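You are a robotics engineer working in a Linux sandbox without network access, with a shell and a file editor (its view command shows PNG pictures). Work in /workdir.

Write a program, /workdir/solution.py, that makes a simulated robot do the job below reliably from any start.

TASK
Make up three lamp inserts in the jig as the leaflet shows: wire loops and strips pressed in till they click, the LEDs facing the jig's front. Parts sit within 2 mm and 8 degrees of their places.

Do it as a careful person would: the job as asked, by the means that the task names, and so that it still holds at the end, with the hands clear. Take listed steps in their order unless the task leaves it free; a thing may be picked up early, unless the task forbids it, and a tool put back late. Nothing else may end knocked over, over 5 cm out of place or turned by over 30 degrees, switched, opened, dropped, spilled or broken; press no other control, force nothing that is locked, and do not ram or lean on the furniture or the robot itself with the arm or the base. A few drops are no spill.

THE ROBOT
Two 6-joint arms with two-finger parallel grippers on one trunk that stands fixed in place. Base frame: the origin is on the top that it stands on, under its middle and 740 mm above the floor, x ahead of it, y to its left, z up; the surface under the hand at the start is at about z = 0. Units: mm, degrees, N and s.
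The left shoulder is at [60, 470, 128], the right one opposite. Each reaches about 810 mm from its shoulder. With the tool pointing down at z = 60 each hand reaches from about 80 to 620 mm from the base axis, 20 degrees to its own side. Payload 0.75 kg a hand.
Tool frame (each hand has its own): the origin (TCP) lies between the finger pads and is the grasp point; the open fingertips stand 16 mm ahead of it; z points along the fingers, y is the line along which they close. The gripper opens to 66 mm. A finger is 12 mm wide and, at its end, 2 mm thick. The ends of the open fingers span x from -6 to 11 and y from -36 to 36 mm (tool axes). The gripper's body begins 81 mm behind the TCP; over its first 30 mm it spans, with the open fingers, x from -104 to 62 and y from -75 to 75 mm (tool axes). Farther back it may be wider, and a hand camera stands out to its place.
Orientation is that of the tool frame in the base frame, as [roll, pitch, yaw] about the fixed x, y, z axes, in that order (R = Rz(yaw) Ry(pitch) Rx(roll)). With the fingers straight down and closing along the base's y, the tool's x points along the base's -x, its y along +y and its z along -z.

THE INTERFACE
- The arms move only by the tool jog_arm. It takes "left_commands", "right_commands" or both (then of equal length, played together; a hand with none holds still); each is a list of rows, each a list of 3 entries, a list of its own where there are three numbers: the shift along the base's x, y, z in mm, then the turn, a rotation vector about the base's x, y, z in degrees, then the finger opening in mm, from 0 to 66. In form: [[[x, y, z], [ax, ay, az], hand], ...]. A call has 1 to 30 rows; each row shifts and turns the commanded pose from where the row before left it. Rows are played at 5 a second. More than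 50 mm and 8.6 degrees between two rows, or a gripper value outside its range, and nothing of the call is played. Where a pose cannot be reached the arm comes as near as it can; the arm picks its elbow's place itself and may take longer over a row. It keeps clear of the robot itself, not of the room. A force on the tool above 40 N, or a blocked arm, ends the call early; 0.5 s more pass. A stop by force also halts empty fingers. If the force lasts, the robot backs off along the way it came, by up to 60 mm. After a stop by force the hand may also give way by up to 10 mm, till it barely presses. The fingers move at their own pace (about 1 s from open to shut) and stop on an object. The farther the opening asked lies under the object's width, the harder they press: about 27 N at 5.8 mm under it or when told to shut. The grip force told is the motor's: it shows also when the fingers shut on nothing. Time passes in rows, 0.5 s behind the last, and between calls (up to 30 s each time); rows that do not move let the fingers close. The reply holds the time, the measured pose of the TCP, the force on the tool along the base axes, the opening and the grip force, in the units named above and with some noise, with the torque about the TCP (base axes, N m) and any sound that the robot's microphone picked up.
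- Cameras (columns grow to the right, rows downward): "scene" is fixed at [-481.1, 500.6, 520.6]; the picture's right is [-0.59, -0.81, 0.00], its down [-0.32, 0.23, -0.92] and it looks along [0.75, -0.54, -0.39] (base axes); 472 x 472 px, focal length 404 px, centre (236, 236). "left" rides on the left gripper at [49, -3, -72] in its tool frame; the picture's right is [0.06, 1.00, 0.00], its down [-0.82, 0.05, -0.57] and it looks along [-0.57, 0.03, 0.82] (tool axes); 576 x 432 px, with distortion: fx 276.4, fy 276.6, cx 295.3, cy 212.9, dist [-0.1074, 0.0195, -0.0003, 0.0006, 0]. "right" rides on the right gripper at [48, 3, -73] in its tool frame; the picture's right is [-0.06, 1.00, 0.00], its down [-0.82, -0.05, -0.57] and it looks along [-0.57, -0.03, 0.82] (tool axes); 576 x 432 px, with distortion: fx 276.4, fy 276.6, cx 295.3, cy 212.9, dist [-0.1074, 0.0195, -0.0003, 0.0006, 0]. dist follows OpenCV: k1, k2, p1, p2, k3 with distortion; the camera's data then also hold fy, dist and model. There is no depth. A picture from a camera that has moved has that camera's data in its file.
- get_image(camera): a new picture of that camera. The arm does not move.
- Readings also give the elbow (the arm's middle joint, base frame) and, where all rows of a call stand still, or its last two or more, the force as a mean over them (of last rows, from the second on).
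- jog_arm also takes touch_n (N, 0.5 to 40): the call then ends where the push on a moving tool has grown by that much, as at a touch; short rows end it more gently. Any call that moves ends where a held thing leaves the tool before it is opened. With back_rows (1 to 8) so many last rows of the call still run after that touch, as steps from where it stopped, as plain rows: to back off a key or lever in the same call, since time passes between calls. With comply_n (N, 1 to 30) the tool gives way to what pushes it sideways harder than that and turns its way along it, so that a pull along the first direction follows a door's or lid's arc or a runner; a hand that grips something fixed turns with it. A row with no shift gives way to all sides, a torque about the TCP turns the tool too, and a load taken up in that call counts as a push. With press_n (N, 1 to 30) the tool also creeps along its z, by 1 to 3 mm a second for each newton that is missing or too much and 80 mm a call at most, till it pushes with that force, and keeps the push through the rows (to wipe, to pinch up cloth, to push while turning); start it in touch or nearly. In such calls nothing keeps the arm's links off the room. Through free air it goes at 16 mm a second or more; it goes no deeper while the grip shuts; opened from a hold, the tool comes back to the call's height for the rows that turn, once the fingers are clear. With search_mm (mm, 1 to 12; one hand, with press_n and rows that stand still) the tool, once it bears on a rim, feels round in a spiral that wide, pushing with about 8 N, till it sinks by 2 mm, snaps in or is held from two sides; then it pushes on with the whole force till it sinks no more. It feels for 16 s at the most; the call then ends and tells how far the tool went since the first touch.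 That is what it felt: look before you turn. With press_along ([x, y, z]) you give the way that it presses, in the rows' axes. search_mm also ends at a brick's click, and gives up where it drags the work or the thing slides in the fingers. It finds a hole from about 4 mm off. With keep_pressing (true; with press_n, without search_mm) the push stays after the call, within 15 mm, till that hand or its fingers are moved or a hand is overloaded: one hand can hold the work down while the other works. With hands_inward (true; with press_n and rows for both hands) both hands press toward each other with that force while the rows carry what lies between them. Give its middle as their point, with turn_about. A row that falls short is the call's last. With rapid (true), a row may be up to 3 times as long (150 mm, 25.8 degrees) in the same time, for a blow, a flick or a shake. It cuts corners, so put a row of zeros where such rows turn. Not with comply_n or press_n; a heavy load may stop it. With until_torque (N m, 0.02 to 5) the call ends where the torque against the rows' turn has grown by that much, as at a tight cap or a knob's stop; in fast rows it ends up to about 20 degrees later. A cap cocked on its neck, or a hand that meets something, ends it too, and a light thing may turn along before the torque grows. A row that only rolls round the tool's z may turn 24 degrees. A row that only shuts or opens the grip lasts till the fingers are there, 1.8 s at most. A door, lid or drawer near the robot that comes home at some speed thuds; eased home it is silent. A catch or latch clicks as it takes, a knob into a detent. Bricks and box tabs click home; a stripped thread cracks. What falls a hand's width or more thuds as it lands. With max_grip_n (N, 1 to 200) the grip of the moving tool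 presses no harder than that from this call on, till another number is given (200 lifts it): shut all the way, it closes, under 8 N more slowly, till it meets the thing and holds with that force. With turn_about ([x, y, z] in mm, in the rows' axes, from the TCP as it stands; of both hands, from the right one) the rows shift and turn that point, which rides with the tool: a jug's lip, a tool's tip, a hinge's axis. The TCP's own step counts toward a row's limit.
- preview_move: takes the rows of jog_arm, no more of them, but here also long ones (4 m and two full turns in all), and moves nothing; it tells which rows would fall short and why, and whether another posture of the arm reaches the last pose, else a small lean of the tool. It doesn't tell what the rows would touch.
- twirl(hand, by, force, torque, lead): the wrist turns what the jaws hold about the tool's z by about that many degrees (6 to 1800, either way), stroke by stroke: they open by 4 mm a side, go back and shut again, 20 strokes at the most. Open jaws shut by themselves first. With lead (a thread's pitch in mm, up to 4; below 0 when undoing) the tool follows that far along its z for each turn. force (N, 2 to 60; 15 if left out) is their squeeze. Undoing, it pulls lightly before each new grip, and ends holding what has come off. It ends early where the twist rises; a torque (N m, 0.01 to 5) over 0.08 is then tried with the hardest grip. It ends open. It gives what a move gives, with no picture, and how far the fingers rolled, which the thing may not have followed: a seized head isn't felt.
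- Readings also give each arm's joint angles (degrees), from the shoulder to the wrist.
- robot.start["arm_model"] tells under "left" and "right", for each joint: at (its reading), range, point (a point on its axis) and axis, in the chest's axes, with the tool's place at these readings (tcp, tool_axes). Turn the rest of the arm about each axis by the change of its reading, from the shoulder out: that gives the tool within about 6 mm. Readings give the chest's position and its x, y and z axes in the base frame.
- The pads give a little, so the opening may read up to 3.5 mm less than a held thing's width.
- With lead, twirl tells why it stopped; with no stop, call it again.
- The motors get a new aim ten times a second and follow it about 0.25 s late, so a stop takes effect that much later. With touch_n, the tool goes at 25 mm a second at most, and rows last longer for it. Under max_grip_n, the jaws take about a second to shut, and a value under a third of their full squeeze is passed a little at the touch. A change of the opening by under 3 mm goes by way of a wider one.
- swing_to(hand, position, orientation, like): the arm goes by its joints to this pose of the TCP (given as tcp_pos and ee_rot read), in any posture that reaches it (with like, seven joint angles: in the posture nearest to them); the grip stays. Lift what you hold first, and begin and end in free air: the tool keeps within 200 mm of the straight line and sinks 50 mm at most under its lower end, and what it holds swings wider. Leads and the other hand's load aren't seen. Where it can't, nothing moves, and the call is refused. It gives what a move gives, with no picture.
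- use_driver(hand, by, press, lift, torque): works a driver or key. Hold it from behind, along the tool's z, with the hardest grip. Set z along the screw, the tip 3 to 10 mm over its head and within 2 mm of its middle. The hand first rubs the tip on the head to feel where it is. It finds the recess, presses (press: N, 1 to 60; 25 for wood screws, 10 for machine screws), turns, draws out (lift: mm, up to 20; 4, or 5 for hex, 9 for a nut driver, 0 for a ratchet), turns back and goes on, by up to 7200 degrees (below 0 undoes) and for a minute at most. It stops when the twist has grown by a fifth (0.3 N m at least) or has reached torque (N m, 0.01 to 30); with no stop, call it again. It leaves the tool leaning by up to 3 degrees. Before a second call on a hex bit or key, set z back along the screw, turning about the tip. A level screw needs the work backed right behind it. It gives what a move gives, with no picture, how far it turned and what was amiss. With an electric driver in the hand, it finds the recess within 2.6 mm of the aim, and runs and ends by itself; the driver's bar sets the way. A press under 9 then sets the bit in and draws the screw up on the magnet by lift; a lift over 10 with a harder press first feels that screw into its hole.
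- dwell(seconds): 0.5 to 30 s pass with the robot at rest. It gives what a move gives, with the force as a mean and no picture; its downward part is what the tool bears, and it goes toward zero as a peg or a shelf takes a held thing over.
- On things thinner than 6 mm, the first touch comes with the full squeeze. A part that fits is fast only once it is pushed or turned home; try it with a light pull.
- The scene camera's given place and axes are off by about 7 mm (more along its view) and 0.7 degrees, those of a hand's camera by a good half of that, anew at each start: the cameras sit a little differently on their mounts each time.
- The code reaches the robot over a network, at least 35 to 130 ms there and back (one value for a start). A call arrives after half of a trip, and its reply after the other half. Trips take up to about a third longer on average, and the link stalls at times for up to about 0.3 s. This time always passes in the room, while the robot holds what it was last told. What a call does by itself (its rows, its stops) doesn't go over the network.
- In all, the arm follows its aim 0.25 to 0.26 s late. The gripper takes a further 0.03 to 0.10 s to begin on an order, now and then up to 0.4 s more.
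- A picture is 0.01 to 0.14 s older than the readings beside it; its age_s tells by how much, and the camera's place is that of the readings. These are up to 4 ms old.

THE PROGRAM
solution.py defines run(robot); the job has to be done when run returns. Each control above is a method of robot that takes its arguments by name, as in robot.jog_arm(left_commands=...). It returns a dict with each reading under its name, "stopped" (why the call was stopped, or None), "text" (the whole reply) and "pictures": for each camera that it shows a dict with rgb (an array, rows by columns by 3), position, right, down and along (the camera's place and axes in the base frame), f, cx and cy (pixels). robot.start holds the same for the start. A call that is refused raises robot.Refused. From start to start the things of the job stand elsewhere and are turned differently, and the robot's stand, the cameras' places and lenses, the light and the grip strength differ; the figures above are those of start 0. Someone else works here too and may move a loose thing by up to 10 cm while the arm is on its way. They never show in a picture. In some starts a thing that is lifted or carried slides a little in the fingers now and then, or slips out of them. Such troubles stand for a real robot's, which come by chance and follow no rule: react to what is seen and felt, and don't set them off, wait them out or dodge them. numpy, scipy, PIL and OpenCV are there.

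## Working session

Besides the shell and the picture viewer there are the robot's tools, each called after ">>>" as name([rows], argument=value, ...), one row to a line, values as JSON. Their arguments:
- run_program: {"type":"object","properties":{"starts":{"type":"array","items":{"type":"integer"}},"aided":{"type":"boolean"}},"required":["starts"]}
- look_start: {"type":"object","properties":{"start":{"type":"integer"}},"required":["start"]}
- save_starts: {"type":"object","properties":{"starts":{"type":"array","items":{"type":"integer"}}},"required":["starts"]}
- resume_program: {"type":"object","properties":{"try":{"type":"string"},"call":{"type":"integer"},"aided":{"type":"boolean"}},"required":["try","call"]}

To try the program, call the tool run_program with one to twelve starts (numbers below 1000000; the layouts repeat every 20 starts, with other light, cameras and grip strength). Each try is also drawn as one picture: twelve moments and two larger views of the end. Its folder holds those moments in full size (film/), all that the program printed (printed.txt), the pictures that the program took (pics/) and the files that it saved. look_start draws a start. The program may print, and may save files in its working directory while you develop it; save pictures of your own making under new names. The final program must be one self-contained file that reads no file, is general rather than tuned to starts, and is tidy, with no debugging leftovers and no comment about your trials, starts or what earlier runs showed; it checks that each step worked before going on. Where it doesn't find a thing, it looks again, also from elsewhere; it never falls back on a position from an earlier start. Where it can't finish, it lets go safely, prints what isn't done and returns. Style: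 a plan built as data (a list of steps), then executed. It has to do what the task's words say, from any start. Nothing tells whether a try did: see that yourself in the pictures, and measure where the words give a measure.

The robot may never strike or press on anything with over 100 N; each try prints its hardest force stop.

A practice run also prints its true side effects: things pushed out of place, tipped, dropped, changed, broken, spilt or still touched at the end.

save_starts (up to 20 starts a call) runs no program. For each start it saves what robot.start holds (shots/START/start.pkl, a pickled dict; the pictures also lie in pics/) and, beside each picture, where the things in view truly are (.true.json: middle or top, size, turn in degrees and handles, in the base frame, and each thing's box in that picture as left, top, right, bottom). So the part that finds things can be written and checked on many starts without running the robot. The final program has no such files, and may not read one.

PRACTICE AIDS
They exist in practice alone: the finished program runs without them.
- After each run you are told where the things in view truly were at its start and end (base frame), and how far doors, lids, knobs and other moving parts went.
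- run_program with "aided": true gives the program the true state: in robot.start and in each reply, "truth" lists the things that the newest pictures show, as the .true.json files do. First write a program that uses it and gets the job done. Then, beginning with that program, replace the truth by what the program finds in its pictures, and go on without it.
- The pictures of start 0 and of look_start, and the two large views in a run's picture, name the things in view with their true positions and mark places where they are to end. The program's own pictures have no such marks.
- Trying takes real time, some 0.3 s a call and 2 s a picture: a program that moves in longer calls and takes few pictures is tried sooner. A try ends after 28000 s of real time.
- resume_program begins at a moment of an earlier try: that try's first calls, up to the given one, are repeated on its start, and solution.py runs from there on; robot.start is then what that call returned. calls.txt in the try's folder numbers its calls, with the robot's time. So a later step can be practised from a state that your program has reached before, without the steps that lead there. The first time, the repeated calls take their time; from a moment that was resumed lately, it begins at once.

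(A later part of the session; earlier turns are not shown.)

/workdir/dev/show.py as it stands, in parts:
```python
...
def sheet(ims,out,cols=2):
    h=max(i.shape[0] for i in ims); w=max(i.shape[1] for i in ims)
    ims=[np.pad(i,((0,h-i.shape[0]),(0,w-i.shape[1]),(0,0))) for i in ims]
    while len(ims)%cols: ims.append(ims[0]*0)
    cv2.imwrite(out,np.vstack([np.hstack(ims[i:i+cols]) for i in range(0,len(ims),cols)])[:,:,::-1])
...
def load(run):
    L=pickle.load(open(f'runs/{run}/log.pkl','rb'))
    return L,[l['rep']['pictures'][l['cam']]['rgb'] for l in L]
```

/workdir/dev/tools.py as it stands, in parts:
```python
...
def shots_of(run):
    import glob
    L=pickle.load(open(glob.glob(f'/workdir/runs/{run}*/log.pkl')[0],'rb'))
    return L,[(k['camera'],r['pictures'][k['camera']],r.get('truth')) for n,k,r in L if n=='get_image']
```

```bash
cd /workdir; cat src/f_belief.py src/g_arm.py src/h_things.py
```

```text
# ---------------------------------------------------------------- what is known of the arms and the things

class Belief:
    """A Kalman filter over corrections to the joint readings, the cameras' mounts and the poses of things."""

    def __init__(self):
        self.mean, self.doubt = np.zeros(0), np.zeros((0, 0))

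    def add(self, sigmas):
        count = len(sigmas)
        self.mean, self.doubt = np.pad(self.mean, (0, count)), np.pad(self.doubt, (0, count))
        index = np.arange(len(self.mean) - count, len(self.mean))
        self.loosen(index, sigmas)
        return index

    def loosen(self, index, sigmas):
        self.doubt[index, index] += np.square(sigmas)

    def relation(self, first, second):
        """The pose of the second frame in the first, and how it changes with each correction."""
        at, slopes = inv(first.at) @ second.at, np.zeros((6, len(self.mean)))
        for n in np.setxor1d(first.depends, second.depends):
            self.mean[n] += 0.01
            slopes[:, n] = twist_of(inv(at) @ inv(first.at) @ second.at) / 0.01
            self.mean[n] -= 0.01
        return at, slopes

    def expect(self, first, second):
        """The pose of the second frame in the first, and its covariance."""
        at, slopes = self.relation(first, second)
        return at, slopes @ self.doubt @ slopes.T

    def learn(self, first, second, measured, noise, gate=45.0):
        """Takes in a measured pose of the second frame in the first, unless it is too much of a surprise."""
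        before = self.mean.copy()
        for _ in range(3):
            at, slopes = self.relation(first, second)
            surprise = twist_of(inv(at) @ measured) + slopes @ (self.mean - before)
            weight = np.linalg.inv(slopes @ self.doubt @ slopes.T + noise)
            gain = self.doubt @ slopes.T @ weight
            self.mean = before + gain @ surprise
        if surprise @ weight @ surprise > gate:
            self.mean = before
            return False
        self.doubt = self.doubt - gain @ slopes @ self.doubt
        self.doubt = (self.doubt + self.doubt.T) / 2
        return True


class Frame:
    """An uncertain pose in the frame of a parent, or in the base frame."""

    def __init__(self, belief, local, sigmas, parent=None):
        self.belief = belief
        self.put(local, sigmas, parent)

    def put(self, local, sigmas, parent=None):
        self.nominal, self.index, self.parent = local, self.belief.add(sigmas), parent

    @property
    def local(self):
        return self.nominal @ nudge(self.belief.mean[self.index])

    @property
    def at(self):
        return self.local if self.parent is None else self.parent.at @ self.local

    @property
    def depends(self):
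        return self.index if self.parent is None else np.r_[self.parent.depends, self.index]


# ---------------------------------------------------------------- moving an arm

PLAY = np.array([0.18, 0.42, 0.42, 0.22, 0.17, 0.15])
STIFFNESS = np.array([0.75, 4.6, 3.96, 0.175, 0.65, 0.18])
WIDE = 66.0


class Trouble(Exception):
    """A step didn't go as it should."""


def tool_in(reply, side):
    return pose(reply[side + "_tcp_pos"], Rotation.from_euler("xyz", reply[side + "_ee_rot"], degrees=True).as_matrix())


class Posture:
    """An arm at one moment. `read` holds the joint angles that the motors tell, `joints` those taken for true."""

    def __init__(self, belief, side, depends, tool):
        self.belief, self.side, self.depends = belief, side, depends
        self.note(tool)

    def note(self, tool):
        self.read = inverse(self.side, tool)
        self.levers = jacobian(self.side, self.read)[2]

    def offsets(self, levers):
        constant, sag = self.belief.mean[self.depends].reshape(2, 6)
        return constant + sag * levers

    def as_read(self, joints):
        return joints - self.offsets(jacobian(self.side, joints)[2])

    @property
    def joints(self):
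        return self.read + self.offsets(self.levers)

    @property
    def at(self):
        return forward(self.side, self.joints)


class Arm(Posture):
    """One arm. Friction makes each joint trail its aim by up to PLAY degrees; `slack` is how far it trails now."""

    def __init__(self, robot, belief, side):
        super().__init__(belief, side, belief.add([1.2] * 6 + [0, 0.03, 0.04, 0.08, 0.08, 0]), tool_in(robot.start, side))
        self.robot, self.opening, self.slack, self.heard = robot, WIDE, np.zeros(6), []
        self.take(robot.start)
        self.aim = self.read
        self.mount = inv(tool_in(robot.start, side)) @ View(robot.start["pictures"][side]).read
        self.camera = Frame(belief, self.mount, (3, 3, 3, 0.4, 0.4, 0.4), self)

    def take(self, reply):
        self.reply = reply
        self.note(tool_in(reply, self.side))
        self.width, self.squeeze = reply[self.side + "_gripper_width"], reply[self.side + "_finger_force"]

    def anchor(self):
        """Makes the commanded pose a known one: that at which the arm stands."""
        side, told = self.side, self.reply
        self.aim = self.read
        self.take(self.robot.swing_to(hand=side, position=list(told[side + "_tcp_pos"]),
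                                      orientation=list(told[side + "_ee_rot"]), like=list(told[side + "_joint angles"])))

    def send(self, aims, **options):
        """Plays one row for each of these joint aims."""
        for first in range(0, len(aims), 30):
            part = np.array([self.aim, *aims[first:first + 30]])
            tools = forward(self.side, part)
            rows = [[(b[:3, 3] - a[:3, 3]).tolist(), turn_of(b[:3, :3] @ a[:3, :3].T).tolist(), float(self.opening)]
                    for a, b in zip(tools, tools[1:])]
            self.take(self.robot.jog_arm(**{self.side + "_commands": rows}, **options))
            self.heard += [line for line in self.reply["text"].lower().splitlines() if "sound" in line]
            if self.reply["stopped"]:
                self.aim, self.slack = self.read, np.zeros(6)
                raise Trouble(f"the {self.side} arm was stopped: {self.reply['stopped']}")
            for step in np.diff(part, axis=0):
                self.slack = np.clip(self.slack + step, -PLAY, PLAY)
            self.aim = part[-1]

    def follow(self, path, pace=1.0):
        """Goes along a path of true joint angles that begins where the arm is, starting and ending gently."""
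        path = between(path, 3.0)
        shift = np.linspace(self.aim - self.slack - path[0],
                            self.aim - self.slack - self.read + self.as_read(path[-1]) - path[-1], len(path))
        slack, aims = self.slack, [self.aim]
        for step, target in zip(np.diff(path, axis=0), (path + shift)[1:]):
            slack = np.clip(slack + 6 * step, -PLAY, PLAY)
            aims.append(target + slack)
        tools = forward(self.side, np.array(aims))
        shifts = np.linalg.norm(np.diff(tools[:, :3, 3], axis=0), axis=1)
        turns = np.linalg.norm(np.diff(tools[:, :3, :3], axis=0), axis=(1, 2)) * np.degrees(1) / np.sqrt(2)
        gone = np.r_[0, np.cumsum(np.maximum(shifts / 44, turns / 8) / pace + 1e-9)]
        speeds = np.ones(0)
        while speeds.sum() < gone[-1]:
            count = np.arange(1, len(speeds) + 2)
            speeds = np.minimum(1, 0.35 * np.minimum(count, count[::-1]))
        marks = np.cumsum(speeds) * gone[-1] / speeds.sum()
        self.send(np.stack([np.interp(marks, gone, angles) for angles in np.transpose(aims)], 1))

    def glide(self, tool, pace=0.4):
        """Goes straight to a pose of the tool."""
        here = self.at
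        shift, spin = tool[:3, 3] - here[:3, 3], turn_of(tool[:3, :3] @ here[:3, :3].T)
        tools = [pose(here[:3, 3] + shift * share, turn(spin * share) @ here[:3, :3]) for share in np.linspace(0, 1, 9)]
        path = inverse(self.side, np.array(tools))
        if in_range(path).min() < -4 or np.abs(np.diff(path, axis=0)).max() > 25:
            raise Trouble(f"the {self.side} arm can't go straight on")
        self.follow(path, pace)

    def set_opening(self, opening, **options):
        self.opening = opening
        self.send([self.aim], **options)

    def photo(self):
        return Photo(self, self.robot.get_image(camera=self.side)["pictures"][self.side])


class Photo(View):
    """A hand camera's view. Its pose follows what is learnt about the arm later on."""

    def __init__(self, arm, shot):
        super().__init__(shot)
        arm.note(self.read @ inv(arm.mount))
        self.arm, self.width, self.inside = arm, arm.width, self.usable
        self.posture = Posture(arm.belief, arm.side, arm.depends, self.read @ inv(arm.mount))
        self.depends = arm.camera.depends
        self.hide_fingers()

    @property
    def at(self):
        return self.posture.at @ self.arm.camera.local

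    def hide_fingers(self):
        quads = apply(inv(self.arm.camera.local), finger_shape(self.width).quads)
        fingers = rasterise(quads, self.f, self.centre, *self.size)[0] >= 0
        self.usable = self.inside & (cv2.dilate(fingers.astype(np.uint8), np.ones((3, 3), np.uint8)) == 0)

    @cached_property
    def features(self):
        """Maps of how much bluer than the table a pixel is, and whether it is pale or of the table's colour."""
        logs = np.log(np.maximum(cv2.GaussianBlur(self.image, (0, 0), 1.0), 0.02))
        sample = logs[::4, ::4][self.usable[::4, ::4]]
        tint = sample[:, 2] - sample[:, 0]
        red, green, blue = np.moveaxis(logs - np.median(sample[tint <= np.percentile(tint, 25)], 0), -1, 0)
        tint = blue - red

        def ramp(values, none, full):
            return np.clip((values - none) / (full - none), 0, 1)

        maps = {"blue": ramp(tint, 0, 0.6), "wood": ramp(tint, 0.18, 0.1) * ramp(red, -0.6, -0.45),
                "pale": ramp(tint, 0.08, 0.24) * ramp(green - (red + blue) / 2, -0.13, -0.07) * ramp(blue, 0.05, 0.3)}
        return {name: np.where(self.usable, values, np.nan).astype(np.float32) for name, values in maps.items()}


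# ---------------------------------------------------------------- the things of the job, and how to find them

CELL = 4.0
GRID = np.stack(np.meshgrid(np.arange(-160, 860, CELL), np.arange(-640, 880, CELL), [0.0], indexing="ij"), -1)[:, :, 0]
STANDING = (25, 25, 0.2, 0.1, 0.1, 6)


class Kind:
    """A shape, the boxes to keep clear of, and pairs of points at which a feature is high and low."""

    def __init__(self, name, shape, boxes, feature=None, probes=(), height=0.0):
        self.name, self.shape, self.boxes = name, shape, np.array(boxes)
        self.feature, self.probes, self.height = feature, np.array(probes, float), height


def rim_probes(high, low, z, count):
    return np.stack([circle(high, z, count)[1:], circle(low, z, count)[1:]], 1)


def around_seats(seats, probes):
    return np.concatenate([apply(seat, probes) for seat in seats])


def leaflet_probes():
    def on_face(up, y):
        return 0.454 * up, y, 0.891 * up

    foot = [(on_face(9, y), (-8, y, 0)) for y in np.linspace(-195, 195, 9)]
    sides = [(on_face(up, 203 * sign), on_face(up, 218 * sign)) for up in (9, 45, 90, 160, 230, 288) for sign in (1, -1)]
    return foot + sides + [(on_face(288, y), on_face(306, y)) for y in np.linspace(-195, 195, 5)]


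JIG = Kind("jig", jig_shape(), [box(-52, 44, -140, 140, -12, 7)], "blue",
           around_seats(RINGS, np.concatenate([rim_probes(24.5, 14, 5, 6), rim_probes(24.5, 35, 5, 7)])), BOARD_TOP)
LOOP_RACK = Kind("loop rack", rack_shape((52, 74.7), (3.42, 10.63), (1.1, 8.4), 5.28, LOOP_HOLDERS),
                 [box(-52, 52, -75, 75, -12, 6)], "blue",
                 around_seats(LOOP_HOLDERS, [((0, y / 8, 5), (x, y, 5)) for x, y in ((22, 0), (-22, 0), (0, 26), (0, -26))]), BOARD_TOP)
STRIP_RACK = Kind("strip rack", rack_shape((24, 84), (4.4, 9.5), (1.6, 6.5), 28.2, STRIP_HOLDERS),
                  [box(-24, 24, -84, 84, -12, 0), box(-5, 5, -68, 68, 0, 29)], "blue",
                  around_seats(STRIP_HOLDERS, [((0, 0, 14), (x, y, 14)) for x, y in ((24, 0), (-24, 0), (0, 29), (0, -29))]), BOARD_TOP)
LEAFLET = Kind("leaflet", leaflet_shape(),
               [*placed(pose(rotation=turn(Y * -63)), box(-5, 302, -218, 218, -70, 6)), box(50, 200, -218, 218, 0, 60)],
               "pale", leaflet_probes())
CAP = Kind("cap", cap_shape(), [box(-21, 25, -19, 19, 0, 4), box(-15, 15, -13, 13, 0, 13), box(-4, 4, -8, 8, 0, 21.5)], "pale",
           np.concatenate([rim_probes(17, 30, 4, 12), rim_probes(8, 34, 4, 5)]))
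LOOP = Kind("loop", loop_shape(), [box(-2, 2, -8, 8, 0, 25)])
STRIP = Kind("strip", strip_shape(), [box(-3, 3, -6, 6, 0, 90), box(-7, 7, -11, 11, 90, 292)])


class Thing(Frame):
    def __init__(self, kind, belief, local, sigmas, parent=None):
        super().__init__(belief, local, sigmas, parent)
        self.kind = kind


def layer(photo, feature, height, farthest=750.0):
    """A feature of a photo as it shows on the grid at one height; NaN where it doesn't."""
    points = apply(inv(photo.at), GRID + Z * height)
    pixels = photo.pixels(points).astype(np.float32)
    pixels[(points[..., 2] < 30) | (np.linalg.norm(points, axis=-1) > farthest)] = -9
    return cv2.remap(photo.features[feature], pixels, None, cv2.INTER_NEAREST, borderValue=np.nan)


def votes(photo, kind, yaws):
    """For each yaw and each place on the grid, the mean contrast between a kind's probes."""
    layers = {z: layer(photo, kind.feature, z + kind.height) for z in np.unique(kind.probes[..., 2])}
    margin = int(np.linalg.norm(kind.probes[..., :2], axis=-1).max() / CELL) + 2
    layers = {z: np.pad(values, margin, constant_values=np.nan) for z, values in layers.items()}
    result = np.zeros((len(yaws), *GRID.shape[:2]), np.float32)
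    for total, yaw in zip(result, yaws):
        corners = np.rint(apply(flat(0, 0, 0, yaw), kind.probes)[..., :2] / CELL).astype(int) + margin
        for pair, heights in zip(corners, kind.probes[..., 2]):
            high, low = (layers[z][x:x + GRID.shape[0], y:y + GRID.shape[1]] for (x, y), z in zip(pair, heights))
            total += cv2.patchNaNs(high - low, 0)
    return result / len(kind.probes)


def peaks(scores, yaws, height, count):
    """The best scores and their poses, no two close together."""
    best, found = scores.max(0), []
    for _ in range(count):
        x, y = np.unravel_index(best.argmax(), best.shape)
        found.append((float(best[x, y]), flat(*GRID[x, y, :2], height, yaws[scores[:, x, y].argmax()])))
        best[max(x - 7, 0):x + 8, max(y - 7, 0):y + 9] = 0
    return found


def covered(boxes, margin):
    """The places on the grid that lie under any of these boxes, if it comes near the table."""
    result = np.zeros(GRID.shape[:2], bool)
    for each in boxes:
        result |= (np.abs((GRID + 5 * Z - each[:3, 3]) @ each[:3, :3]) < each[3, :3] + margin).all(-1)
    return result


def extent(photo, shape, at):
    """How large a shape shows in a photo, in pixels, and the share of it that can be used."""
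    points = apply(at, shape.corners[::3])
    pixels = np.rint(photo.pixels(points)).astype(int)
    inside = (points[:, 2] > 20) & (pixels >= 0).all(1) & (pixels < photo.size).all(1)
    if not inside.any():
        return 0.0, 0.0
    span = np.ptp(np.clip(pixels[points[:, 2] > 20], 0, photo.size), axis=0)
    return float(np.sqrt(span.prod())), photo.usable[pixels[inside, 1], pixels[inside, 0]].sum() / len(points)


def locate(photo, shape, guess, doubt, around=()):
    """Matches a shape to a photo, first sliding it about if the guess is too vague."""
    size, share = extent(photo, shape, guess)
    if share < 0.2:
        return Match(guess)
    fine, start = max(1.0, size / 120), None
    reach = 3 * np.sqrt(np.trace(doubt[:3, :3]) / 2) * photo.f / max(guess[2, 3], 50)
    if reach > 2.5 * fine:
        start, _ = slide(photo, shape, guess, min(reach + 2, 70), fine * (1.6 if size > 60 else 1), around)
    shrinks = (2 * fine, fine) if size > 50 else (fine,)
    return match(photo, shape, guess, 6 * doubt + spread(*[0.4] * 6), shrinks, around, start)


def noise_of(found):
    """The covariance of a match, with what the model's flaws add."""
    far, axes = norm(found.at[:3, 3]), found.at[:3, :3]
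    sight = axes.T @ found.at[:3, 3] / far
    flaws = spread(*[0.08 + 0.0007 * far] * 3, *[0.15 + 25 / np.sqrt(found.area + 1)] * 3)
    flaws[:3, :3] += np.outer(sight, sight) * (far * (0.002 + 0.25 / np.sqrt(found.area + 1))) ** 2
    return np.linalg.inv(found.information + np.eye(6) * 1e-4) + flaws
```

```bash
cd /workdir; cat src/i_bench.py dev/lib.py dev/rec.py dev/e4.py dev/show.py /tmp/a.py
```

```text
# ---------------------------------------------------------------- the bench as a whole

DOWN = np.diag([-1.0, 1.0, -1.0])
ALOFT = 350.0
# side, bearing and distance from the shoulder, lean of the tool, and its roll
LOOKOUTS = [("left", -45, 380, 30, 150), ("left", -10, 260, 0, 45), ("left", -50, 320, 0, -45),
            ("right", 60, 330, 10, 0), ("right", 40, 260, 0, 0), ("right", 30, 380, 30, -150),
            ("left", -60, 340, 10, 0), ("left", 0, 260, 30, -150), ("left", -75, 300, 0, -90),
            ("right", 70, 380, 15, -150), ("left", -20, 400, 25, 90), ("left", -40, 260, 0, 120)]


class Bench:
    """The two arms and all that is known of the things around them."""

    def __init__(self, robot):
        self.belief = Belief()
        self.arms = {side: Arm(robot, self.belief, side) for side in SHOULDER}
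        self.things, self.photos = [], []
        self.walls = [box(-900, 900, 595, 900, 0, 900)]
        self.unknown = [box(240, 900, -900, 900, 0, 305), box(-900, 900, -900, 900, -50, 100)]

    def all(self, kind):
        return [thing for thing in self.things if thing.kind is kind]

    def add(self, kind, local, sigmas, parent=None):
        self.things.append(Thing(kind, self.belief, local, sigmas, parent))
        return self.things[-1]

    def held(self, arm):
        return next((thing for thing in self.things if thing.parent is arm), None)

    # ---- moving

    def room(self, arm, opening=None, load=None, without=()):
        """The room that an arm has, by default with its present opening and load."""
        other = next(each for each in self.arms.values() if each is not arm)
        frames = links(other.side, other.joints)
        boxes = [ROBOT_BOXES, self.walls + self.unknown + [box(-2000, 2000, -2000, 2000, -100, 0)]]
        boxes += [placed(frames[n], parts) for n, parts in {**ARM_BOXES, 5: hand_boxes(other.opening)}.items()]
        boxes += [placed(thing.at, thing.kind.boxes) for thing in self.things if thing.parent is not arm and thing not in without]
        if load is None:
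            held = self.held(arm)
            load = () if held is None else placed(held.local, held.kind.boxes)
        return Room(arm.side, np.concatenate(boxes), arm.opening if opening is None else opening, load)

    def travel(self, arm, tool, pace=1.0):
        path = self.room(arm).route(arm.joints, inverse(arm.side, tool))
        if path is None:
            raise Trouble(f"the {arm.side} arm has no free way")
        arm.follow(path, pace)

    def rise(self, arm):
        """Takes a hand straight up over all that stands on the bench, leaning it outward as far as that takes."""
        here, across = arm.at, turn(Z * arm.joints[0]) @ Y
        tools = [pose((*here[:2, 3], max(here[2, 3], ALOFT)), turn(-across * lean) @ here[:3, :3]) for lean in range(0, 60, 10)]
        arm.glide(max(tools, key=lambda tool: min(in_range(inverse(arm.side, tool)), 12)), 0.7)

    def look_out(self, side, bearing, distance, lean, roll):
        facing = turn(Z * bearing)
        place = SHOULDER[side] * [1, 1, 0] + facing @ (distance, 0, ALOFT)
        self.travel(self.arms[side], pose(place, facing @ turn(Y * -lean) @ DOWN @ turn(Z * roll)))
        return self.arms[side].photo()

    # ---- seeing

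    def scenery(self, photo, shape, at, without=()):
        """The other things that show near a shape, with their poses in the camera's frame."""
        def bounds(points):
            pixels = photo.pixels(points)
            return pixels.min(0), pixels.max(0)

        (low, high), camera, bodies = bounds(apply(at, shape.corners)), inv(photo.at), []
        for thing in self.things:
            if thing not in without and thing.kind is not LEAFLET:
                there = camera @ thing.at
                points = apply(there, thing.kind.shape.corners)
                first, last = bounds(points)
                if points[:, 2].max() > 20 and (first < high + 8).all() and (last > low - 8).all():
                    bodies.append((thing.kind.shape, there))
        return bodies

    def measure(self, photo, thing, least=0.3):
        """Matches a thing where it is expected, and learns from that. Tells whether it was there."""
        guess, doubt = self.belief.expect(photo, thing)
        found = locate(photo, thing.kind.shape, guess, doubt, self.scenery(photo, thing.kind.shape, guess, [thing]))
        return found.score > least and self.belief.learn(photo, thing, found.at, noise_of(found))

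    def calibrate_mount(self, arm, photos):
        found = fit_fingers(photos, photos[0].width, inv(arm.camera.local))
        if found is None or not self.belief.learn(arm.camera, arm, found, spread(0.3, 0.1, 0.35, 0.15, 0.25, 0.15)):
            raise Trouble(f"the {arm.side} camera doesn't show its fingers")
        for photo in photos:
            photo.hide_fingers()

    def find_fixture(self, kind, parts=None, seats=(), sigmas=()):
        """Looks for a fixture in the photos, and adds it with the parts that stand in it."""
        yaws, whole = np.arange(-40, 41, 4), Shape().join(kind.shape, np.eye(4))
        for seat in seats:
            whole.join(parts.shape, seat)
        hints = [(score, at, photo) for photo in self.photos for score, at in peaks(votes(photo, kind, yaws), yaws, kind.height, 2)]
        tried = []
        for score, at, photo in sorted(hints, key=lambda hint: -hint[0])[:4]:
            found = locate(photo, kind.shape, inv(photo.at) @ at, spread(4, 4, 8, 1.2, 1.2, 2),
                           [(parts.shape, inv(photo.at) @ at @ seat) for seat in seats])
            tried.append((found.score * score, score, found, at, photo))
        _, score, found, at, photo = max(tried, key=lambda each: each[0])
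        DEBUG(kind.name, [(round(t[1], 2), round(t[2].score, 2), t[3][:2, 3]) for t in tried])
        if score < 0.2 or found.score < 0.25:
            return
        fixture = self.add(kind, at, STANDING)
        for seat in seats:
            self.add(parts, seat, sigmas, fixture)
        self.belief.learn(photo, fixture, found.at, noise_of(found))
        for other in self.photos:
            if other is not photo and extent(other, kind.shape, inv(other.at) @ fixture.at)[1] > 0.55:
                self.measure(other, fixture)

    def find_leaflet(self):
        yaws = np.arange(-36, 37, 2)
        score, at = peaks(sum(votes(photo, LEAFLET, yaws) for photo in self.photos), yaws, 0, 1)[0]
        DEBUG("leaflet", score)
        if score > 0.6:
            self.add(LEAFLET, at, STANDING)

    def find_walls(self):
        """Takes all that lies beyond the table's far and left edges for walls."""
        wood = np.array([layer(photo, "wood", 0) for photo in self.photos])
        seen, wooden = (~np.isnan(wood)).sum(0), np.nansum(wood, 0)
        xs, ys = GRID[:, 0, 0], GRID[0, :, 1]

        def edge(places, seen, wooden):
            return places[(wooden > 0.45 * seen) & (wooden > 12)].max(initial=595)

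        left = edge(ys, seen[xs > 150][:100].sum(0), wooden[xs > 150][:100].sum(0))
        far = edge(xs, seen[:, (ys > 330) & (ys < left)].sum(1), wooden[:, (ys > 330) & (ys < left)].sum(1))
        self.walls = [box(-900, 1200, left + 4, 1200, 0, 900), box(far + 4, 1200, -1200, 1200, 0, 900)]

    def recognise_cap(self, photo, near, without=()):
        """Matches a cap that stands near a place, whichever way it is turned."""
        camera, reach = inv(photo.at), 9 * photo.f / norm(near - photo.at[:3, 3])
        around = self.scenery(photo, CAP.shape, camera @ pose(near), without)
        shrink = max(1.0, extent(photo, CAP.shape, camera @ pose(near))[0] / 40)
        slid = [slide(photo, CAP.shape, camera @ flat(*near, yaw), reach, shrink, around) for yaw in range(0, 360, 15)]
        first, second = sorted(slid, key=lambda each: -each[1])[:2]
        guesses = first[0], first[0] @ flat(0, 0, 0, 180), second[0]
        return max((locate(photo, CAP.shape, guess, spread(0.5, 0.5, 0.5, 0.5, 0.5, 4), around) for guess in guesses),
                   key=lambda found: found.score)

    def find_caps(self, photos):
        """Adds the caps on the table that show in these photos and aren't known yet."""
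        taken = covered(np.concatenate([ROBOT_BOXES, self.walls] + [placed(thing.at, thing.kind.boxes) for thing in self.things]), 12)
        hints = [(score, at[:3, 3], photo) for photo in photos for score, at in peaks(votes(photo, CAP, [0]) * ~taken, [0], 0, 4)]
        hints.sort(key=lambda hint: norm(hint[1] - hint[2].at[:3, 3]) / max(hint[0], 0.01))
        for score, near, photo in hints:
            if score > 0.35 and len(self.all(CAP)) < 3 and all(norm(cap.at[:3, 3] - near) > 35 for cap in self.all(CAP)):
                found = self.recognise_cap(photo, near)
                DEBUG("cap", round(score, 2), round(found.score, 2), (photo.at @ found.at)[:3, 3], yaw_of(photo.at @ found.at))
                if found.score > 0.3:
                    self.belief.learn(photo, self.add(CAP, flat(*near, yaw_of(photo.at @ found.at)), STANDING), found.at, noise_of(found))
import pickle,time,sys,os,json,glob
for f in sorted(glob.glob('/workdir/src/*.py')): exec(compile(open(f).read(),f,'exec'))
for f in ('dev/show.py','dev/layouts.py'): exec(open('/workdir/'+f).read())
np.set_printoptions(precision=2,suppress=True,linewidth=200)
t=open('/workdir/dev/tools.py').read()
exec(t[t.index('def overlay'):t.index('def light_blob')]); exec(t[t.index('def calibrate'):t.index('def crude_mask')]); exec(t[t.index('def tcp_of'):])


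import pickle, time, traceback
np.set_printoptions(precision=2, suppress=True, linewidth=200)
class Recorder:
    def __init__(s, robot):
        s._r = robot; s.start = robot.start; s.Refused = robot.Refused; s.log = [('start', {}, robot.start)]; s.t0 = time.time()
    def __getattr__(s, name):
        def call(**k):
            r = getattr(s._r, name)(**k); s.log.append((name, k, r)); return r
        return call
    def save(s): pickle.dump(s.log, open('log.pkl', 'wb'))
def run(robot):
    r = Recorder(robot)
    try: main(r)
    except Exception: traceback.print_exc(file=__import__('sys').stdout)
    r.save(); print('calls', len(r.log), 'pics', sum(n == 'get_image' for n, _, _ in r.log), 'wall', round(time.time() - r.t0), 'cpu', round(time.process_time()))

DOWN=np.diag([-1.,1,-1])
def lookout(side,bearing,reach,tilt,roll=0,z=350):
    R=turn(Z*bearing); return pose(SHOULDER[side]*[1,1,0]+R@[reach,0,z],R@turn(Y*-tilt)@DOWN@turn(Z*roll))
def main(robot):
    b=Belief(); arms={s:Arm(robot,b,s) for s in SHOULDER}
    for a in arms.values():
        r0=a.read; a.anchor(); print(a.side,'anchor',a.read-r0,a.reply['time_s'])
    for a in arms.values():
        here=a.at; out=turn(Z*a.joints[0])@Y
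        for tilt in (0,10,20,30,40,50):
            T=pose([*here[:2,3],max(here[2,3],350)],turn(-out*tilt)@here[:3,:3])
            if in_range(inverse(a.side,T))>12: break
        a.glide(T,0.7); print('rise',tilt,a.at[:3,3]-T[:3,3])
    V=[('left',-60,340,10,0),('left',-40,380,30,150),('left',-10,260,0,45),('left',-50,320,0,-45),('left',0,260,30,-150),
       ('right',60,330,10,0),('right',40,260,0,0),('right',30,380,30,-150),('right',70,380,15,-150)]
    for v in V:
        a=arms[v[0]]; o=arms['left' if v[0]=='right' else 'right']
        fr=links(o.side,o.joints); ob=np.concatenate([placed(fr[n],bx) for n,bx in {**ARM_BOXES,5:hand_boxes(66)}.items()])
        room=Room(a.side,np.concatenate([ROBOT_BOXES,ob,[box(-500,900,595,900,0,900),box(240,900,-900,900,0,305),box(-900,900,-900,900,-50,100)]]),66)
        q=inverse(a.side,lookout(*v)); t=time.process_time(); p=room.route(a.joints,q)
        if p is None: print('no route',v); continue
        t=time.process_time()-t; a.follow(p); print(v,len(p),round(t,2),a.joints-q,a.reply['time_s']); a.photo()
import pickle,sys,cv2,numpy as np
def sheet(ims,out,cols=2):
    h=max(i.shape[0] for i in ims); w=max(i.shape[1] for i in ims)
    ims=[np.pad(i,((0,h-i.shape[0]),(0,w-i.shape[1]),(0,0))) for i in ims]
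    while len(ims)%cols: ims.append(ims[0]*0)
    cv2.imwrite(out,np.vstack([np.hstack(ims[i:i+cols]) for i in range(0,len(ims),cols)])[:,:,::-1])
def crop(im,x0,y0,x1,y1,k=3,rot=False,gamma=1):
    c=im[max(0,y0):y1,max(0,x0):x1]
    if gamma!=1: c=(255*(c/255.)**gamma).astype(np.uint8)
    c=cv2.resize(c,None,fx=k,fy=k,interpolation=cv2.INTER_CUBIC)
    return np.ascontiguousarray(c[::-1,::-1] if rot else c)
def load(run):
    L=pickle.load(open(f'runs/{run}/log.pkl','rb'))
    return L,[l['rep']['pictures'][l['cam']]['rgb'] for l in L]
exec(open('dev/lib.py').read())
DEBUG=print
class Fake:
    def __init__(s,L): s.start=L[0][2]
for run in sys.argv[1:]:
    L,S=shots_of(run); t0=time.time(); print('==',run)
    b=Bench(Fake(L)); b.photos=[Photo(b.arms[S[i][0]],S[i][1]) for i in (1,2,3,5,6,7)]
    for a in b.arms.values(): b.calibrate_mount(a,[p for p in b.photos if p.arm is a])
    b.find_fixture(JIG); b.find_fixture(LOOP_RACK,LOOP,LOOP_HOLDERS,(.5,.4,.1,1,3,2)); b.find_fixture(STRIP_RACK,STRIP,STRIP_HOLDERS,(.4,.4,.1,.8,.8,2))
    b.find_leaflet(); b.find_walls(); b.find_caps(b.photos)
    s=int(run.split('start')[1]) if 'start' in run else 1
    for t in b.things:
        if t.parent is None: print('  ',t.kind.name,(t.at@pose((96.5*(t.kind is LEAFLET),0,0)))[:3,3]-(np.r_[SHIFT[s],0] if t.kind.height else 0),round(yaw_of(t.at),1))
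    print('  ',{(o['name'][-7:],*o['centre'][:2],o['yaw']) for _,_,T in S for o in T if o['name'] in('switch cap','insert leaflet')})
    print('  walls',b.walls[0][1,3]-b.walls[0][3,1]-SHIFT[s][1],b.walls[1][0,3]-b.walls[1][3,0]-SHIFT[s][0],'t',time.time()-t0)
```

```bash
cd /workdir; cat dev/tools.py dev/layouts.py; ls runs runs/007_start1 shots/0 shots/0/pics; python3 -c "
import json
d=json.load(open('shots/0/pics/000_scene.true.json'))
print(json.dumps(d)[:5000])"
```

```text
import pickle,time,sys,os,json
for f in ('src/a_math.py','src/b_shapes_core.py','src/c_vision.py','dev/show.py','dev/models.py'): exec(open('/workdir/'+f).read())
np.set_printoptions(precision=2,suppress=True,linewidth=200)
def views(run):
    L=pickle.load(open(f'runs/{run}/log.pkl','rb'))
    return L,[View(l['rep']['pictures'][l['cam']]) for l in L]
def overlay(view,bodies,k=3,side=True,size=None):
    w=Window(view,apply(bodies[0][1],bodies[0][0].corners))
    if w.empty: return np.zeros((20,20,3),np.uint8)
    if size: k=size/max(w.width,w.height)
    im=cv2.resize((np.clip(w.image,0,1)**1.6*255).astype(np.uint8),None,fx=k,fy=k,interpolation=cv2.INTER_CUBIC)
    quads=np.concatenate([apply(a,s.quads) for s,a in bodies]); patch=np.concatenate([[-1]]+[s.patch+1000*i for i,(s,a) in enumerate(bodies)])
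    q,_=rasterise(quads,w.f*k,w.centre*k+(k-1)/2,im.shape[1],im.shape[0]); q=patch[q+1]
    e=np.zeros(q.shape,bool); e[1:]|=q[1:]!=q[:-1]; e[:,1:]|=q[:,1:]!=q[:,:-1]
    o=im.copy(); o[e]=(o[e]*.35+np.array([255,0,0])*.65).astype(np.uint8)
    return np.hstack([im,o]) if side else o
def lab(im,t):
    im=np.ascontiguousarray(im); cv2.putText(im,str(t),(3,14),0,.5,(255,255,0),1); return im
def light_blob(view,near,r=90):
    im=view.image; sat=(im.max(2)-im.min(2))/im.max(2).clip(.01)
    m=((sat<.1)&(im.max(2)>.5)&view.usable).astype(np.uint8)
    m=cv2.morphologyEx(m,cv2.MORPH_CLOSE,np.ones((11,11)))
    n,l,st,ce=cv2.connectedComponentsWithStats(m)
    c=[(norm(ce[i]-near),i) for i in range(1,n) if st[i,4]>600]
    return ce[min(c)[1]]
def calibrate(model,P,free,items,iters=4,delta=.15,sig=1.0,around=None,doubt=None,shrink=1):
    """items: list of [view,pose]; refines shape parameters and poses together."""
    P=dict(P); P0=dict(P); doubt=spread(8,8,8,4,4,5) if doubt is None else doubt
    for it in range(iters):
        pass
        H=np.eye(len(free))/sig**2; b=np.array([P0[k]-P[k] for k in free])/sig**2; sc=[]
        for item in items:
            v,at=item[:2]; ar=item[2] if len(item)>2 else []; ex=item[3:]
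            if ex or item is items[0]: s0=model(P,*ex); sp=[(model({**P,k:P[k]+delta},*ex),model({**P,k:P[k]-delta},*ex)) for k in free]
            m=match(v,s0,at,doubt,(shrink,),around=ar); at=item[1]=m.at; sc.append(m.score)
            w=Window(v,apply(at,s0.corners),shrink)
            sh,col,own,near=w.draw([(s0,at),*ar]); mine=own==0
            used=(cv2.dilate(mine.astype(np.uint8),np.ones((5,5),np.uint8))>0)&w.usable; wt=used.astype(np.float32)
            _,r=w.explain(sh,col,wt); r=(r**2).sum(1); scale=2*r.mean(); wt[used]=1/(1+r/scale)
            c,r=w.explain(sh,col,wt); J=[w.motion(sh@c,near,mine,at)[used].reshape(-1,6)]
            allc=np.sqrt(np.concatenate([[WOOD]]+[s.colours for s,_ in [(s0,at),*ar]])/255.).astype(np.float32)
            def ids(s):
                bodies=[(s,at),*ar]
                quads=np.concatenate([apply(a,x.quads) for x,a in bodies]); firsts=np.cumsum([1]+[len(x.colours) for x,_ in bodies])
                patch=np.concatenate([[0]]+[x.patch+f for (x,_),f in zip(bodies,firsts)])
                return patch[rasterise(quads,w.f*3,w.centre*3+1,w.width*3,w.height*3)[0]+1]
            allc[np.unique(ids(s0))]=c
            for a,bb in sp:
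                d=cv2.resize(allc[ids(a)]-allc[ids(bb)],(w.width,w.height),interpolation=cv2.INTER_AREA)/(2*delta)
                J.append(band_pass(d,w.blur)[used].reshape(-1,1))
            J=np.hstack(J).astype(float); Wt=np.repeat(wt[used],3)[:,None]/(scale*12)
            A=(J*Wt).T@J; g=(J*Wt).T@r.ravel(); K=A[6:,:6]@np.linalg.inv(A[:6,:6]+np.linalg.inv(doubt))
            H+=A[6:,6:]-K@A[:6,6:]; b+=g[6:]-K@g[:6]
        st=np.linalg.solve(H,b)
        for k,d in zip(free,st): P[k]+=float(np.clip(d*1.3,-.8,.8))
        print(it,np.round(np.mean(sc),3),np.round(sc,2),flush=True)
    print({k:round(P[k],2) for k in P}); print('sd',dict(zip(free,np.round(np.sqrt(np.diag(np.linalg.inv(H))),2).tolist())))
    return P
def crude_mask(v,h):
    m=np.zeros(v.usable.shape,np.uint8)
    d=0 if h=='left' else -16
    a,b=(0,14) if h=='left' else (18,5)
    cv2.fillPoly(m,[np.array([(0,260),(255+d,182+a),(262+d,225+a),(190+d,512),(0,512)]),np.array([(656,260),(432+d,182+b),(425+d,225+b),(505+d,512),(656,512)])],1)
    v.usable&=m==0
for f in ('src/d_kinematics.py','src/e_room.py','dev/layouts.py'): exec(open('/workdir/'+f).read())
def tcp_of(rep,h): return pose(rep[h+'_tcp_pos'],Rotation.from_euler('xyz',rep[h+'_ee_rot'],degrees=True).as_matrix())
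def draw_boxes(v,cam,boxes,k=2,im=None,col=(255,255,0),gam=1.0):
    if im is None: im=cv2.resize((np.clip(v.image,0,1)**gam*255).astype(np.uint8),None,fx=k,fy=k,interpolation=cv2.INTER_CUBIC)
    for b in boxes:
        c=np.array(list(itertools.product((-1,1),repeat=3)))*b[3,:3]@b[:3,:3].T+b[:3,3]; c=apply(inv(cam),c)
        for i in range(8):
            for d in(1,2,4):
                if not i&d:
                    p=np.linspace(c[i],c[i+d],12); p=p[p[:,2]>20]
                    if len(p)>1: cv2.polylines(im,[(v.pixels(p)*k+(k-1)/2).astype(np.int32)],False,col,1,cv2.LINE_AA)
    return im
def shots_of(run):
    import glob
    L=pickle.load(open(glob.glob(f'/workdir/runs/{run}*/log.pkl')[0],'rb'))
    return L,[(k['camera'],r['pictures'][k['camera']],r.get('truth')) for n,k,r in L if n=='get_image']
import json,glob,pickle,numpy as np
SHIFT={0:(0,0),1:(-50,50),2:(-50,50),3:(0,0),4:(0,150),5:(0,0),6:(50,50),7:(50,0),8:(50,100),9:(0,100),10:(50,100),11:(50,0),12:(-50,0),13:(50,50),14:(0,50),15:(50,0),16:(50,100),17:(0,50),18:(0,0),19:(50,150)}
def things(s):
    t={}
    for f in glob.glob(f'/workdir/shots/{s}/pics/*.true.json'):
        d=json.load(open(f))
        for o in (d if isinstance(d,list) else d.get('things',d)):
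            t[(o['name'],tuple(o['centre']))]=o
    return list(t.values())
runs:
002_start1
003_start0
004_start4
005_start4
006_start4
007_start1
008_start0
008_start11
008_start12
008_start14
008_start19
008_start2
008_start9

runs/007_start1:
calls.txt
film
film.png
log.pkl
pics
printed.txt
solution.py

shots/0:
pics
start.pkl

shots/0/pics:
000_left.json
000_left.png
000_left.true.json
000_right.json
000_right.png
000_right.true.json
000_scene.json
000_scene.png
000_scene.true.json
{"time_s": 0.0, "things": [{"name": "switch cap", "centre": [193.0, 202.0, 11.0], "size": [46.0, 42.0, 21.0], "yaw": -19.0, "tilt": 0, "foot_top_z": [0.0, 21.0], "box": [150, 321, 170, 336]}, {"name": "switch cap", "centre": [97.0, 8.0, 11.0], "size": [46.0, 42.0, 21.0], "yaw": 22.0, "tilt": 0, "foot_top_z": [0.0, 21.0], "box": [248, 310, 268, 325]}, {"name": "switch cap", "centre": [232.0, 391.0, 11.0], "size": [46.0, 42.0, 21.0], "yaw": -173.0, "tilt": 0, "foot_top_z": [0.0, 21.0], "box": [62, 343, 74, 361]}, {"name": "wire loop", "centre": [239.0, -229.0, 24.0], "size": [2.0, 16.0, 25.0], "yaw": -90.0, "tilt": 3, "foot_top_z": [12.0, 37.0]}, {"name": "light strip", "centre": [367.0, 348.0, 156.0], "size": [2.0, 10.0, 288.0], "yaw": 180.0, "tilt": 1, "foot_top_z": [12.0, 300.0], "box": [38, 187, 56, 257]}, {"name": "wire loop", "centre": [291.0, -229.0, 24.0], "size": [2.0, 16.0, 25.0], "yaw": -90.0, "tilt": 3, "foot_top_z": [12.0, 37.0]}, {"name": "light strip", "centre": [367.0, 290.0, 156.0], "size": [2.0, 10.0, 288.0], "yaw": 180.0, "tilt": 1, "foot_top_z": [12.0, 300.0], "box": [68, 182, 92, 294]}, {"name": "wire loop", "centre": [291.0, -274.0, 24.0], "size": [2.0, 16.0, 25.0], "yaw": -90.0, "tilt": 3, "foot_top_z": [12.0, 37.0]}, {"name": "wire loop", "centre": [291.0, -321.0, 24.0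], "size": [2.0, 16.0, 25.0], "yaw": -90.0, "tilt": 3, "foot_top_z": [12.0, 37.0]}, {"name": "light strip", "centre": [367.0, 232.0, 156.0], "size": [2.0, 10.0, 288.0], "yaw": 180.0, "tilt": 1, "foot_top_z": [12.0, 300.0], "box": [101, 206, 116, 286]}, {"name": "led stick", "centre": [357.0, -532.0, 44.0], "size": [13.0, 13.0, 66.0], "yaw": -90.0, "tilt": 0, "foot_top_z": [11.0, 77.0]}, {"name": "insert leaflet", "centre": [498.0, -73.0, 133.0], "size": [420.0, 193.0, 265.0], "yaw": -74.0, "tilt": 0, "foot_top_z": [0.0, 265.0], "box": [120, 150, 260, 286]}, {"name": "battery", "centre": [313.0, -532.0, 35.0], "size": [14.0, 14.0, 50.0], "yaw": -90.0, "tilt": 0, "foot_top_z": [10.0, 60.0], "box": [340, 216, 345, 226]}, {"name": "led stick", "centre": [357.0, -580.0, 44.0], "size": [13.0, 13.0, 66.0], "yaw": -90.0, "tilt": 0, "foot_top_z": [11.0, 77.0], "box": [339, 206, 344, 222]}, {"name": "battery", "centre": [313.0, -580.0, 35.0], "size": [14.0, 14.0, 50.0], "yaw": -90.0, "tilt": 0, "foot_top_z": [10.0, 60.0], "box": [349, 214, 355, 223]}, {"name": "white knob", "centre": [220.0, -510.0, 8.0], "size": [19.0, 19.0, 15.0], "yaw": -90.0, "tilt": 0, "foot_top_z": [0.0, 15.0], "box": [357, 239, 363, 246]}]}
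```

View /workdir/start0/pics/000_scene.png

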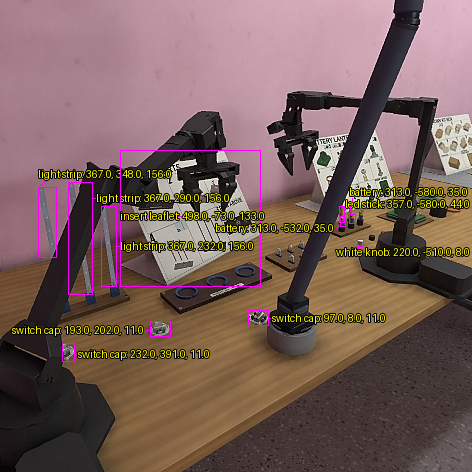

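```bash
cd /workdir; ls -t view | head -80; cat runs/007_start1/calls.txt | head -30; cat runs/007_start1/printed.txt; python3 - <<'E'
import pickle
L=pickle.load(open('runs/007_start1/log.pkl','rb'))
for n,k,r in L[:5]:
    print(n,str(k)[:200]); print(r['text']); print([x for x in r])
E
```

```text
a.png
b.png
s2.png
s1.png
s0.png
scenes1.png
scenes0.png
1 0.8 s swing_to
2 1.7 s swing_to
3 3.3 s jog_arm
4 4.9 s jog_arm
5 7.8 s jog_arm
6 8.0 s get_image
7 12.7 s jog_arm
8 12.8 s get_image
9 17.6 s jog_arm
10 17.7 s get_image
11 20.4 s jog_arm
12 20.6 s get_image
13 25.7 s jog_arm
14 25.8 s get_image
15 28.5 s jog_arm
16 28.6 s get_image
17 30.3 s jog_arm
18 30.4 s get_image
19 35.4 s jog_arm
20 35.5 s get_image
21 38.2 s jog_arm
22 38.3 s get_image
left anchor [-0.03  0.14  0.15  0.1  -0.09 -0.01] 0.8
right anchor [0.05 0.23 0.04 0.04 0.04 0.05] 1.7
rise 10 [ 0.2 -0.1 -6.7]
rise 10 [ 0.8 -0.9 -5.5]
('left', -60, 340, 10, 0) 5 0.11 [ 0.41 -0.33 -0.25 -0.6  -0.42 -0.21] 7.8
('left', -40, 380, 30, 150) 15 0.13 [-0.17  0.06  0.35  0.56  0.09  0.23] 12.7
('left', -10, 260, 0, 45) 12 0.12 [ 0.18 -0.08 -0.24 -0.69  0.25  0.31] 17.6
('left', -50, 320, 0, -45) 6 0.08 [ 0.6   0.21  0.3   0.23 -0.16  0.59] 20.4
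('left', 0, 260, 30, -150) 5 0.11 [ 0.1  -0.58 -0.32 -0.65  0.02  0.43] 25.7
('right', 60, 330, 10, 0) 5 0.07 [ 0.07  0.08 -0.18 -0.29 -0.    0.4 ] 28.5
('right', 40, 260, 0, 0) 5 0.06 [ 0.42 -0.4   0.13  0.33 -0.03 -0.15] 30.3
('right', 30, 380, 30, -150) 13 0.14 [-0.17  0.11  0.28 -0.32  0.04 -0.11] 35.4
('right', 70, 380, 15, -150) 12 0.1 [-0.74  0.09  0.09  0.56 -0.23 -0.5 ] 38.2
calls 23 pics 9 wall 48 cpu 2
start {}
time_s: 0.0
left_tcp_pos: [396.0, 468.9, 261.9]
left_ee_rot: [180.0, -1.1, 179.5]
left_ft_force: [-0.3, -0.9, -0.1]
left_moment: [0.01, 0.0, 0.03]
left_gripper_width: 66.0
left_finger_force: 0.0
left_joint angles: [0.2, -3.5, 0.0, 87.6, 0.0, 96.9, -0.4]
left_elbow: [101.1, 469.9, 431.1]
right_tcp_pos: [347.8, -331.6, 269.3]
right_ee_rot: [-179.6, -1.1, 180.0]
right_ft_force: [-0.2, -0.7, -0.2]
right_moment: [-0.02, -0.04, -0.02]
right_gripper_width: 66.0
right_finger_force: 0.1
right_joint angles: [25.6, -6.4, 0.0, 89.5, 0.1, 98.1, 25.6]
right_elbow: [82.8, -459.0, 433.0]
chest position: [0.1, -0.2, 127.9]
chest axes: [[1.0, -0.0002, 0.0], [0.0002, 1.0, 0.0], [0.0, 0.0, 1.0]]
['stopped', 'text', 'time_s', 'left_tcp_pos', 'left_ee_rot', 'left_ft_force', 'left_moment', 'left_gripper_width', 'left_finger_force', 'left_joint angles', 'left_elbow', 'right_tcp_pos', 'right_ee_rot', 'right_ft_force', 'right_moment', 'right_gripper_width', 'right_finger_force', 'right_joint angles', 'right_elbow', 'chest position', 'chest axes', 'truth', 'pictures', 'arm_model']
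swing_to {'hand': 'left', 'position': [396.0, 468.9, 261.9], 'orientation': [180.0, -1.1, 179.5], 'like': [0.2, -3.5, 0.0, 87.6, 0.0, 96.9, -0.4]}
time_s: 0.8
left_tcp_pos: [396.2, 469.1, 260.3]
left_ee_rot: [179.9, -1.3, 179.5]
left_ft_force: [0.5, 0.5, 3.5]
left_moment: [-0.04, -0.05, 0.01]
left_gripper_width: 66.0
left_finger_force: 0.1
left_joint angles: [0.2, -3.3, 0.0, 87.7, -0.1, 96.9, -0.4]
left_elbow: [102.1, 470.0, 430.9]
right_tcp_pos: [347.5, -331.3, 269.3]
right_ee_rot: [-179.7, -1.2, -179.9]
right_ft_force: [-0.5, 0.1, -1.4]
right_moment: [-0.01, -0.09, -0.09]
right_gripper_width: 66.0
right_finger_force: 0.0
right_joint angles: [25.6, -6.4, 0.0, 89.5, 0.3, 98.2, 25.6]
right_elbow: [82.8, -459.0, 433.0]
chest position: [0.1, -0.2, 127.9]
chest axes: [[1.0, 0.0, 0.0], [0.0, 1.0, 0.0], [0.0, 0.0, 1.0]]
['stopped', 'text', 'time_s', 'left_tcp_pos', 'left_ee_rot', 'left_ft_force', 'left_moment', 'left_gripper_width', 'left_finger_force', 'left_joint angles', 'left_elbow', 'right_tcp_pos', 'right_ee_rot', 'right_ft_force', 'right_moment', 'right_gripper_width', 'right_finger_force', 'right_joint angles', 'right_elbow', 'chest position', 'chest axes', 'truth', 'pictures']
swing_to {'hand': 'right', 'position': [347.8, -331.6, 269.3], 'orientation': [-179.6, -1.1, 180.0], 'like': [25.6, -6.4, 0.0, 89.5, 0.1, 98.1, 25.6]}
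time_s: 1.7
left_tcp_pos: [396.2, 469.1, 260.1]
left_ee_rot: [179.9, -1.3, 179.5]
left_ft_force: [1.6, 0.3, 2.3]
left_moment: [-0.05, -0.05, 0.02]
left_gripper_width: 66.0
left_finger_force: 0.1
left_joint angles: [0.2, -3.2, 0.0, 87.7, -0.1, 96.9, -0.4]
left_elbow: [102.1, 470.0, 430.9]
right_tcp_pos: [347.9, -331.1, 267.8]
right_ee_rot: [-179.5, -1.4, -180.0]
right_ft_force: [-0.2, 1.0, 3.8]
right_moment: [-0.07, -0.01, -0.1]
right_gripper_width: 66.0
right_finger_force: 0.0
right_joint angles: [25.6, -6.2, 0.0, 89.5, 0.2, 98.2, 25.6]
right_elbow: [84.1, -458.0, 433.0]
chest position: [0.1, -0.2, 127.9]
chest axes: [[1.0, 0.0, 0.0], [0.0, 1.0, 0.0], [0.0, 0.0, 1.0]]
['stopped', 'text', 'time_s', 'left_tcp_pos', 'left_ee_rot', 'left_ft_force', 'left_moment', 'left_gripper_width', 'left_finger_force', 'left_joint angles', 'left_elbow', 'right_tcp_pos', 'right_ee_rot', 'right_ft_force', 'right_moment', 'right_gripper_width', 'right_finger_force', 'right_joint angles', 'right_elbow', 'chest position', 'chest axes', 'truth', 'pictures']
jog_arm {'left_commands': [[[-0.4331379124727164, 0.003992546699464583, 10.638864402170839], [-0.0037774984241405528, -1.338797232244875, -0.005751828009863108], 66.0], [[-0.41337312117582314, 0.0115540441560
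time_s: 3.3
left_tcp_pos: [396.4, 469.0, 343.3]
left_ee_rot: [179.7, 7.3, 179.4]
left_ft_force: [-0.8, 0.7, -5.1]
left_moment: [-0.01, -0.07, -0.12]
left_gripper_width: 66.0
left_finger_force: 0.0
left_joint angles: [0.3, -5.3, 0.0, 73.9, -0.2, 104.1, -0.4]
left_elbow: [92.0, 470.0, 431.9]
right_tcp_pos: [347.8, -331.2, 267.4]
right_ee_rot: [-179.4, -1.5, -180.0]
right_ft_force: [-0.1, 0.9, 3.4]
right_moment: [-0.03, -0.04, -0.03]
right_gripper_width: 66.0
right_finger_force: 0.1
right_joint angles: [25.6, -6.1, 0.0, 89.5, 0.2, 98.2, 25.6]
right_elbow: [84.1, -458.0, 433.0]
left joints allow a turn about the tool's z of: [170.0, -170.0]
chest position: [0.1, -0.2, 127.9]
chest axes: [[1.0, 0.0, 0.0], [0.0, 1.0, 0.0], [0.0, 0.0, 1.0]]
['stopped', 'text', 'time_s', 'left_tcp_pos', 'left_ee_rot', 'left_ft_force', 'left_moment', 'left_gripper_width', 'left_finger_force', 'left_joint angles', 'left_elbow', 'right_tcp_pos', 'right_ee_rot', 'right_ft_force', 'right_moment', 'right_gripper_width', 'right_finger_force', 'right_joint angles', 'right_elbow', "left joints allow a turn about the tool's z of", 'chest position', 'chest axes', 'truth', 'pictures']
jog_arm {'right_commands': [[[-0.47026635486167834, -0.2221331339795256, 9.779188703948705], [0.5672733703033922, -1.181574809987711, -0.005710370237932251], 66.0], [[-0.34658557982822913, -0.1522063125398745
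time_s: 4.9
left_tcp_pos: [396.4, 468.6, 344.0]
left_ee_rot: [179.8, 7.4, 179.4]
left_ft_force: [-0.8, 0.3, -4.9]
left_moment: [0.04, -0.12, 0.02]
left_gripper_width: 66.0
left_finger_force: 0.0
left_joint angles: [0.3, -5.3, 0.0, 73.8, -0.1, 104.1, -0.4]
left_elbow: [92.0, 470.0, 431.9]
right_tcp_pos: [348.7, -332.0, 344.5]
right_ee_rot: [176.6, 6.6, 179.8]
right_ft_force: [-0.6, -0.3, -4.5]
right_moment: [0.09, -0.05, 0.05]
right_gripper_width: 66.0
right_finger_force: 0.0
right_joint angles: [25.4, -8.5, 0.0, 77.2, 0.3, 103.9, 25.5]
right_elbow: [73.0, -464.0, 433.9]
right joints allow a turn about the tool's z of: [150.0, -200.0]
chest position: [0.1, -0.2, 127.9]
chest axes: [[1.0, 0.0, 0.0], [0.0, 1.0, 0.0], [0.0, 0.0, 1.0]]
['stopped', 'text', 'time_s', 'left_tcp_pos', 'left_ee_rot', 'left_ft_force', 'left_moment', 'left_gripper_width', 'left_finger_force', 'left_joint angles', 'left_elbow', 'right_tcp_pos', 'right_ee_rot', 'right_ft_force', 'right_moment', 'right_gripper_width', 'right_finger_force', 'right_joint angles', 'right_elbow', "right joints allow a turn about the tool's z of", 'chest position', 'chest axes', 'truth', 'pictures']
```

```bash
cd /workdir; ls runs/002_start1/pics runs/003_start0/pics | head -70; python3 - <<'E'
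exec(open('dev/lib.py').read())
L,S=shots_of('008_start0')
sheet([s[1]['rgb'] for s in S],'view/a.png',3)
E
```

```text
runs/002_start1/pics:
000_left.json
000_left.png
000_right.json
000_right.png
000_scene.json
000_scene.png

runs/003_start0/pics:
000_left.json
000_left.png
000_right.json
000_right.png
000_scene.json
000_scene.png
003_left.json
003_left.png
005_left.json
005_left.png
008_left.json
008_left.png
010_left.json
010_left.png
012_left.json
012_left.png
014_left.json
014_left.png
017_left.json
017_left.png
019_left.json
019_left.png
```

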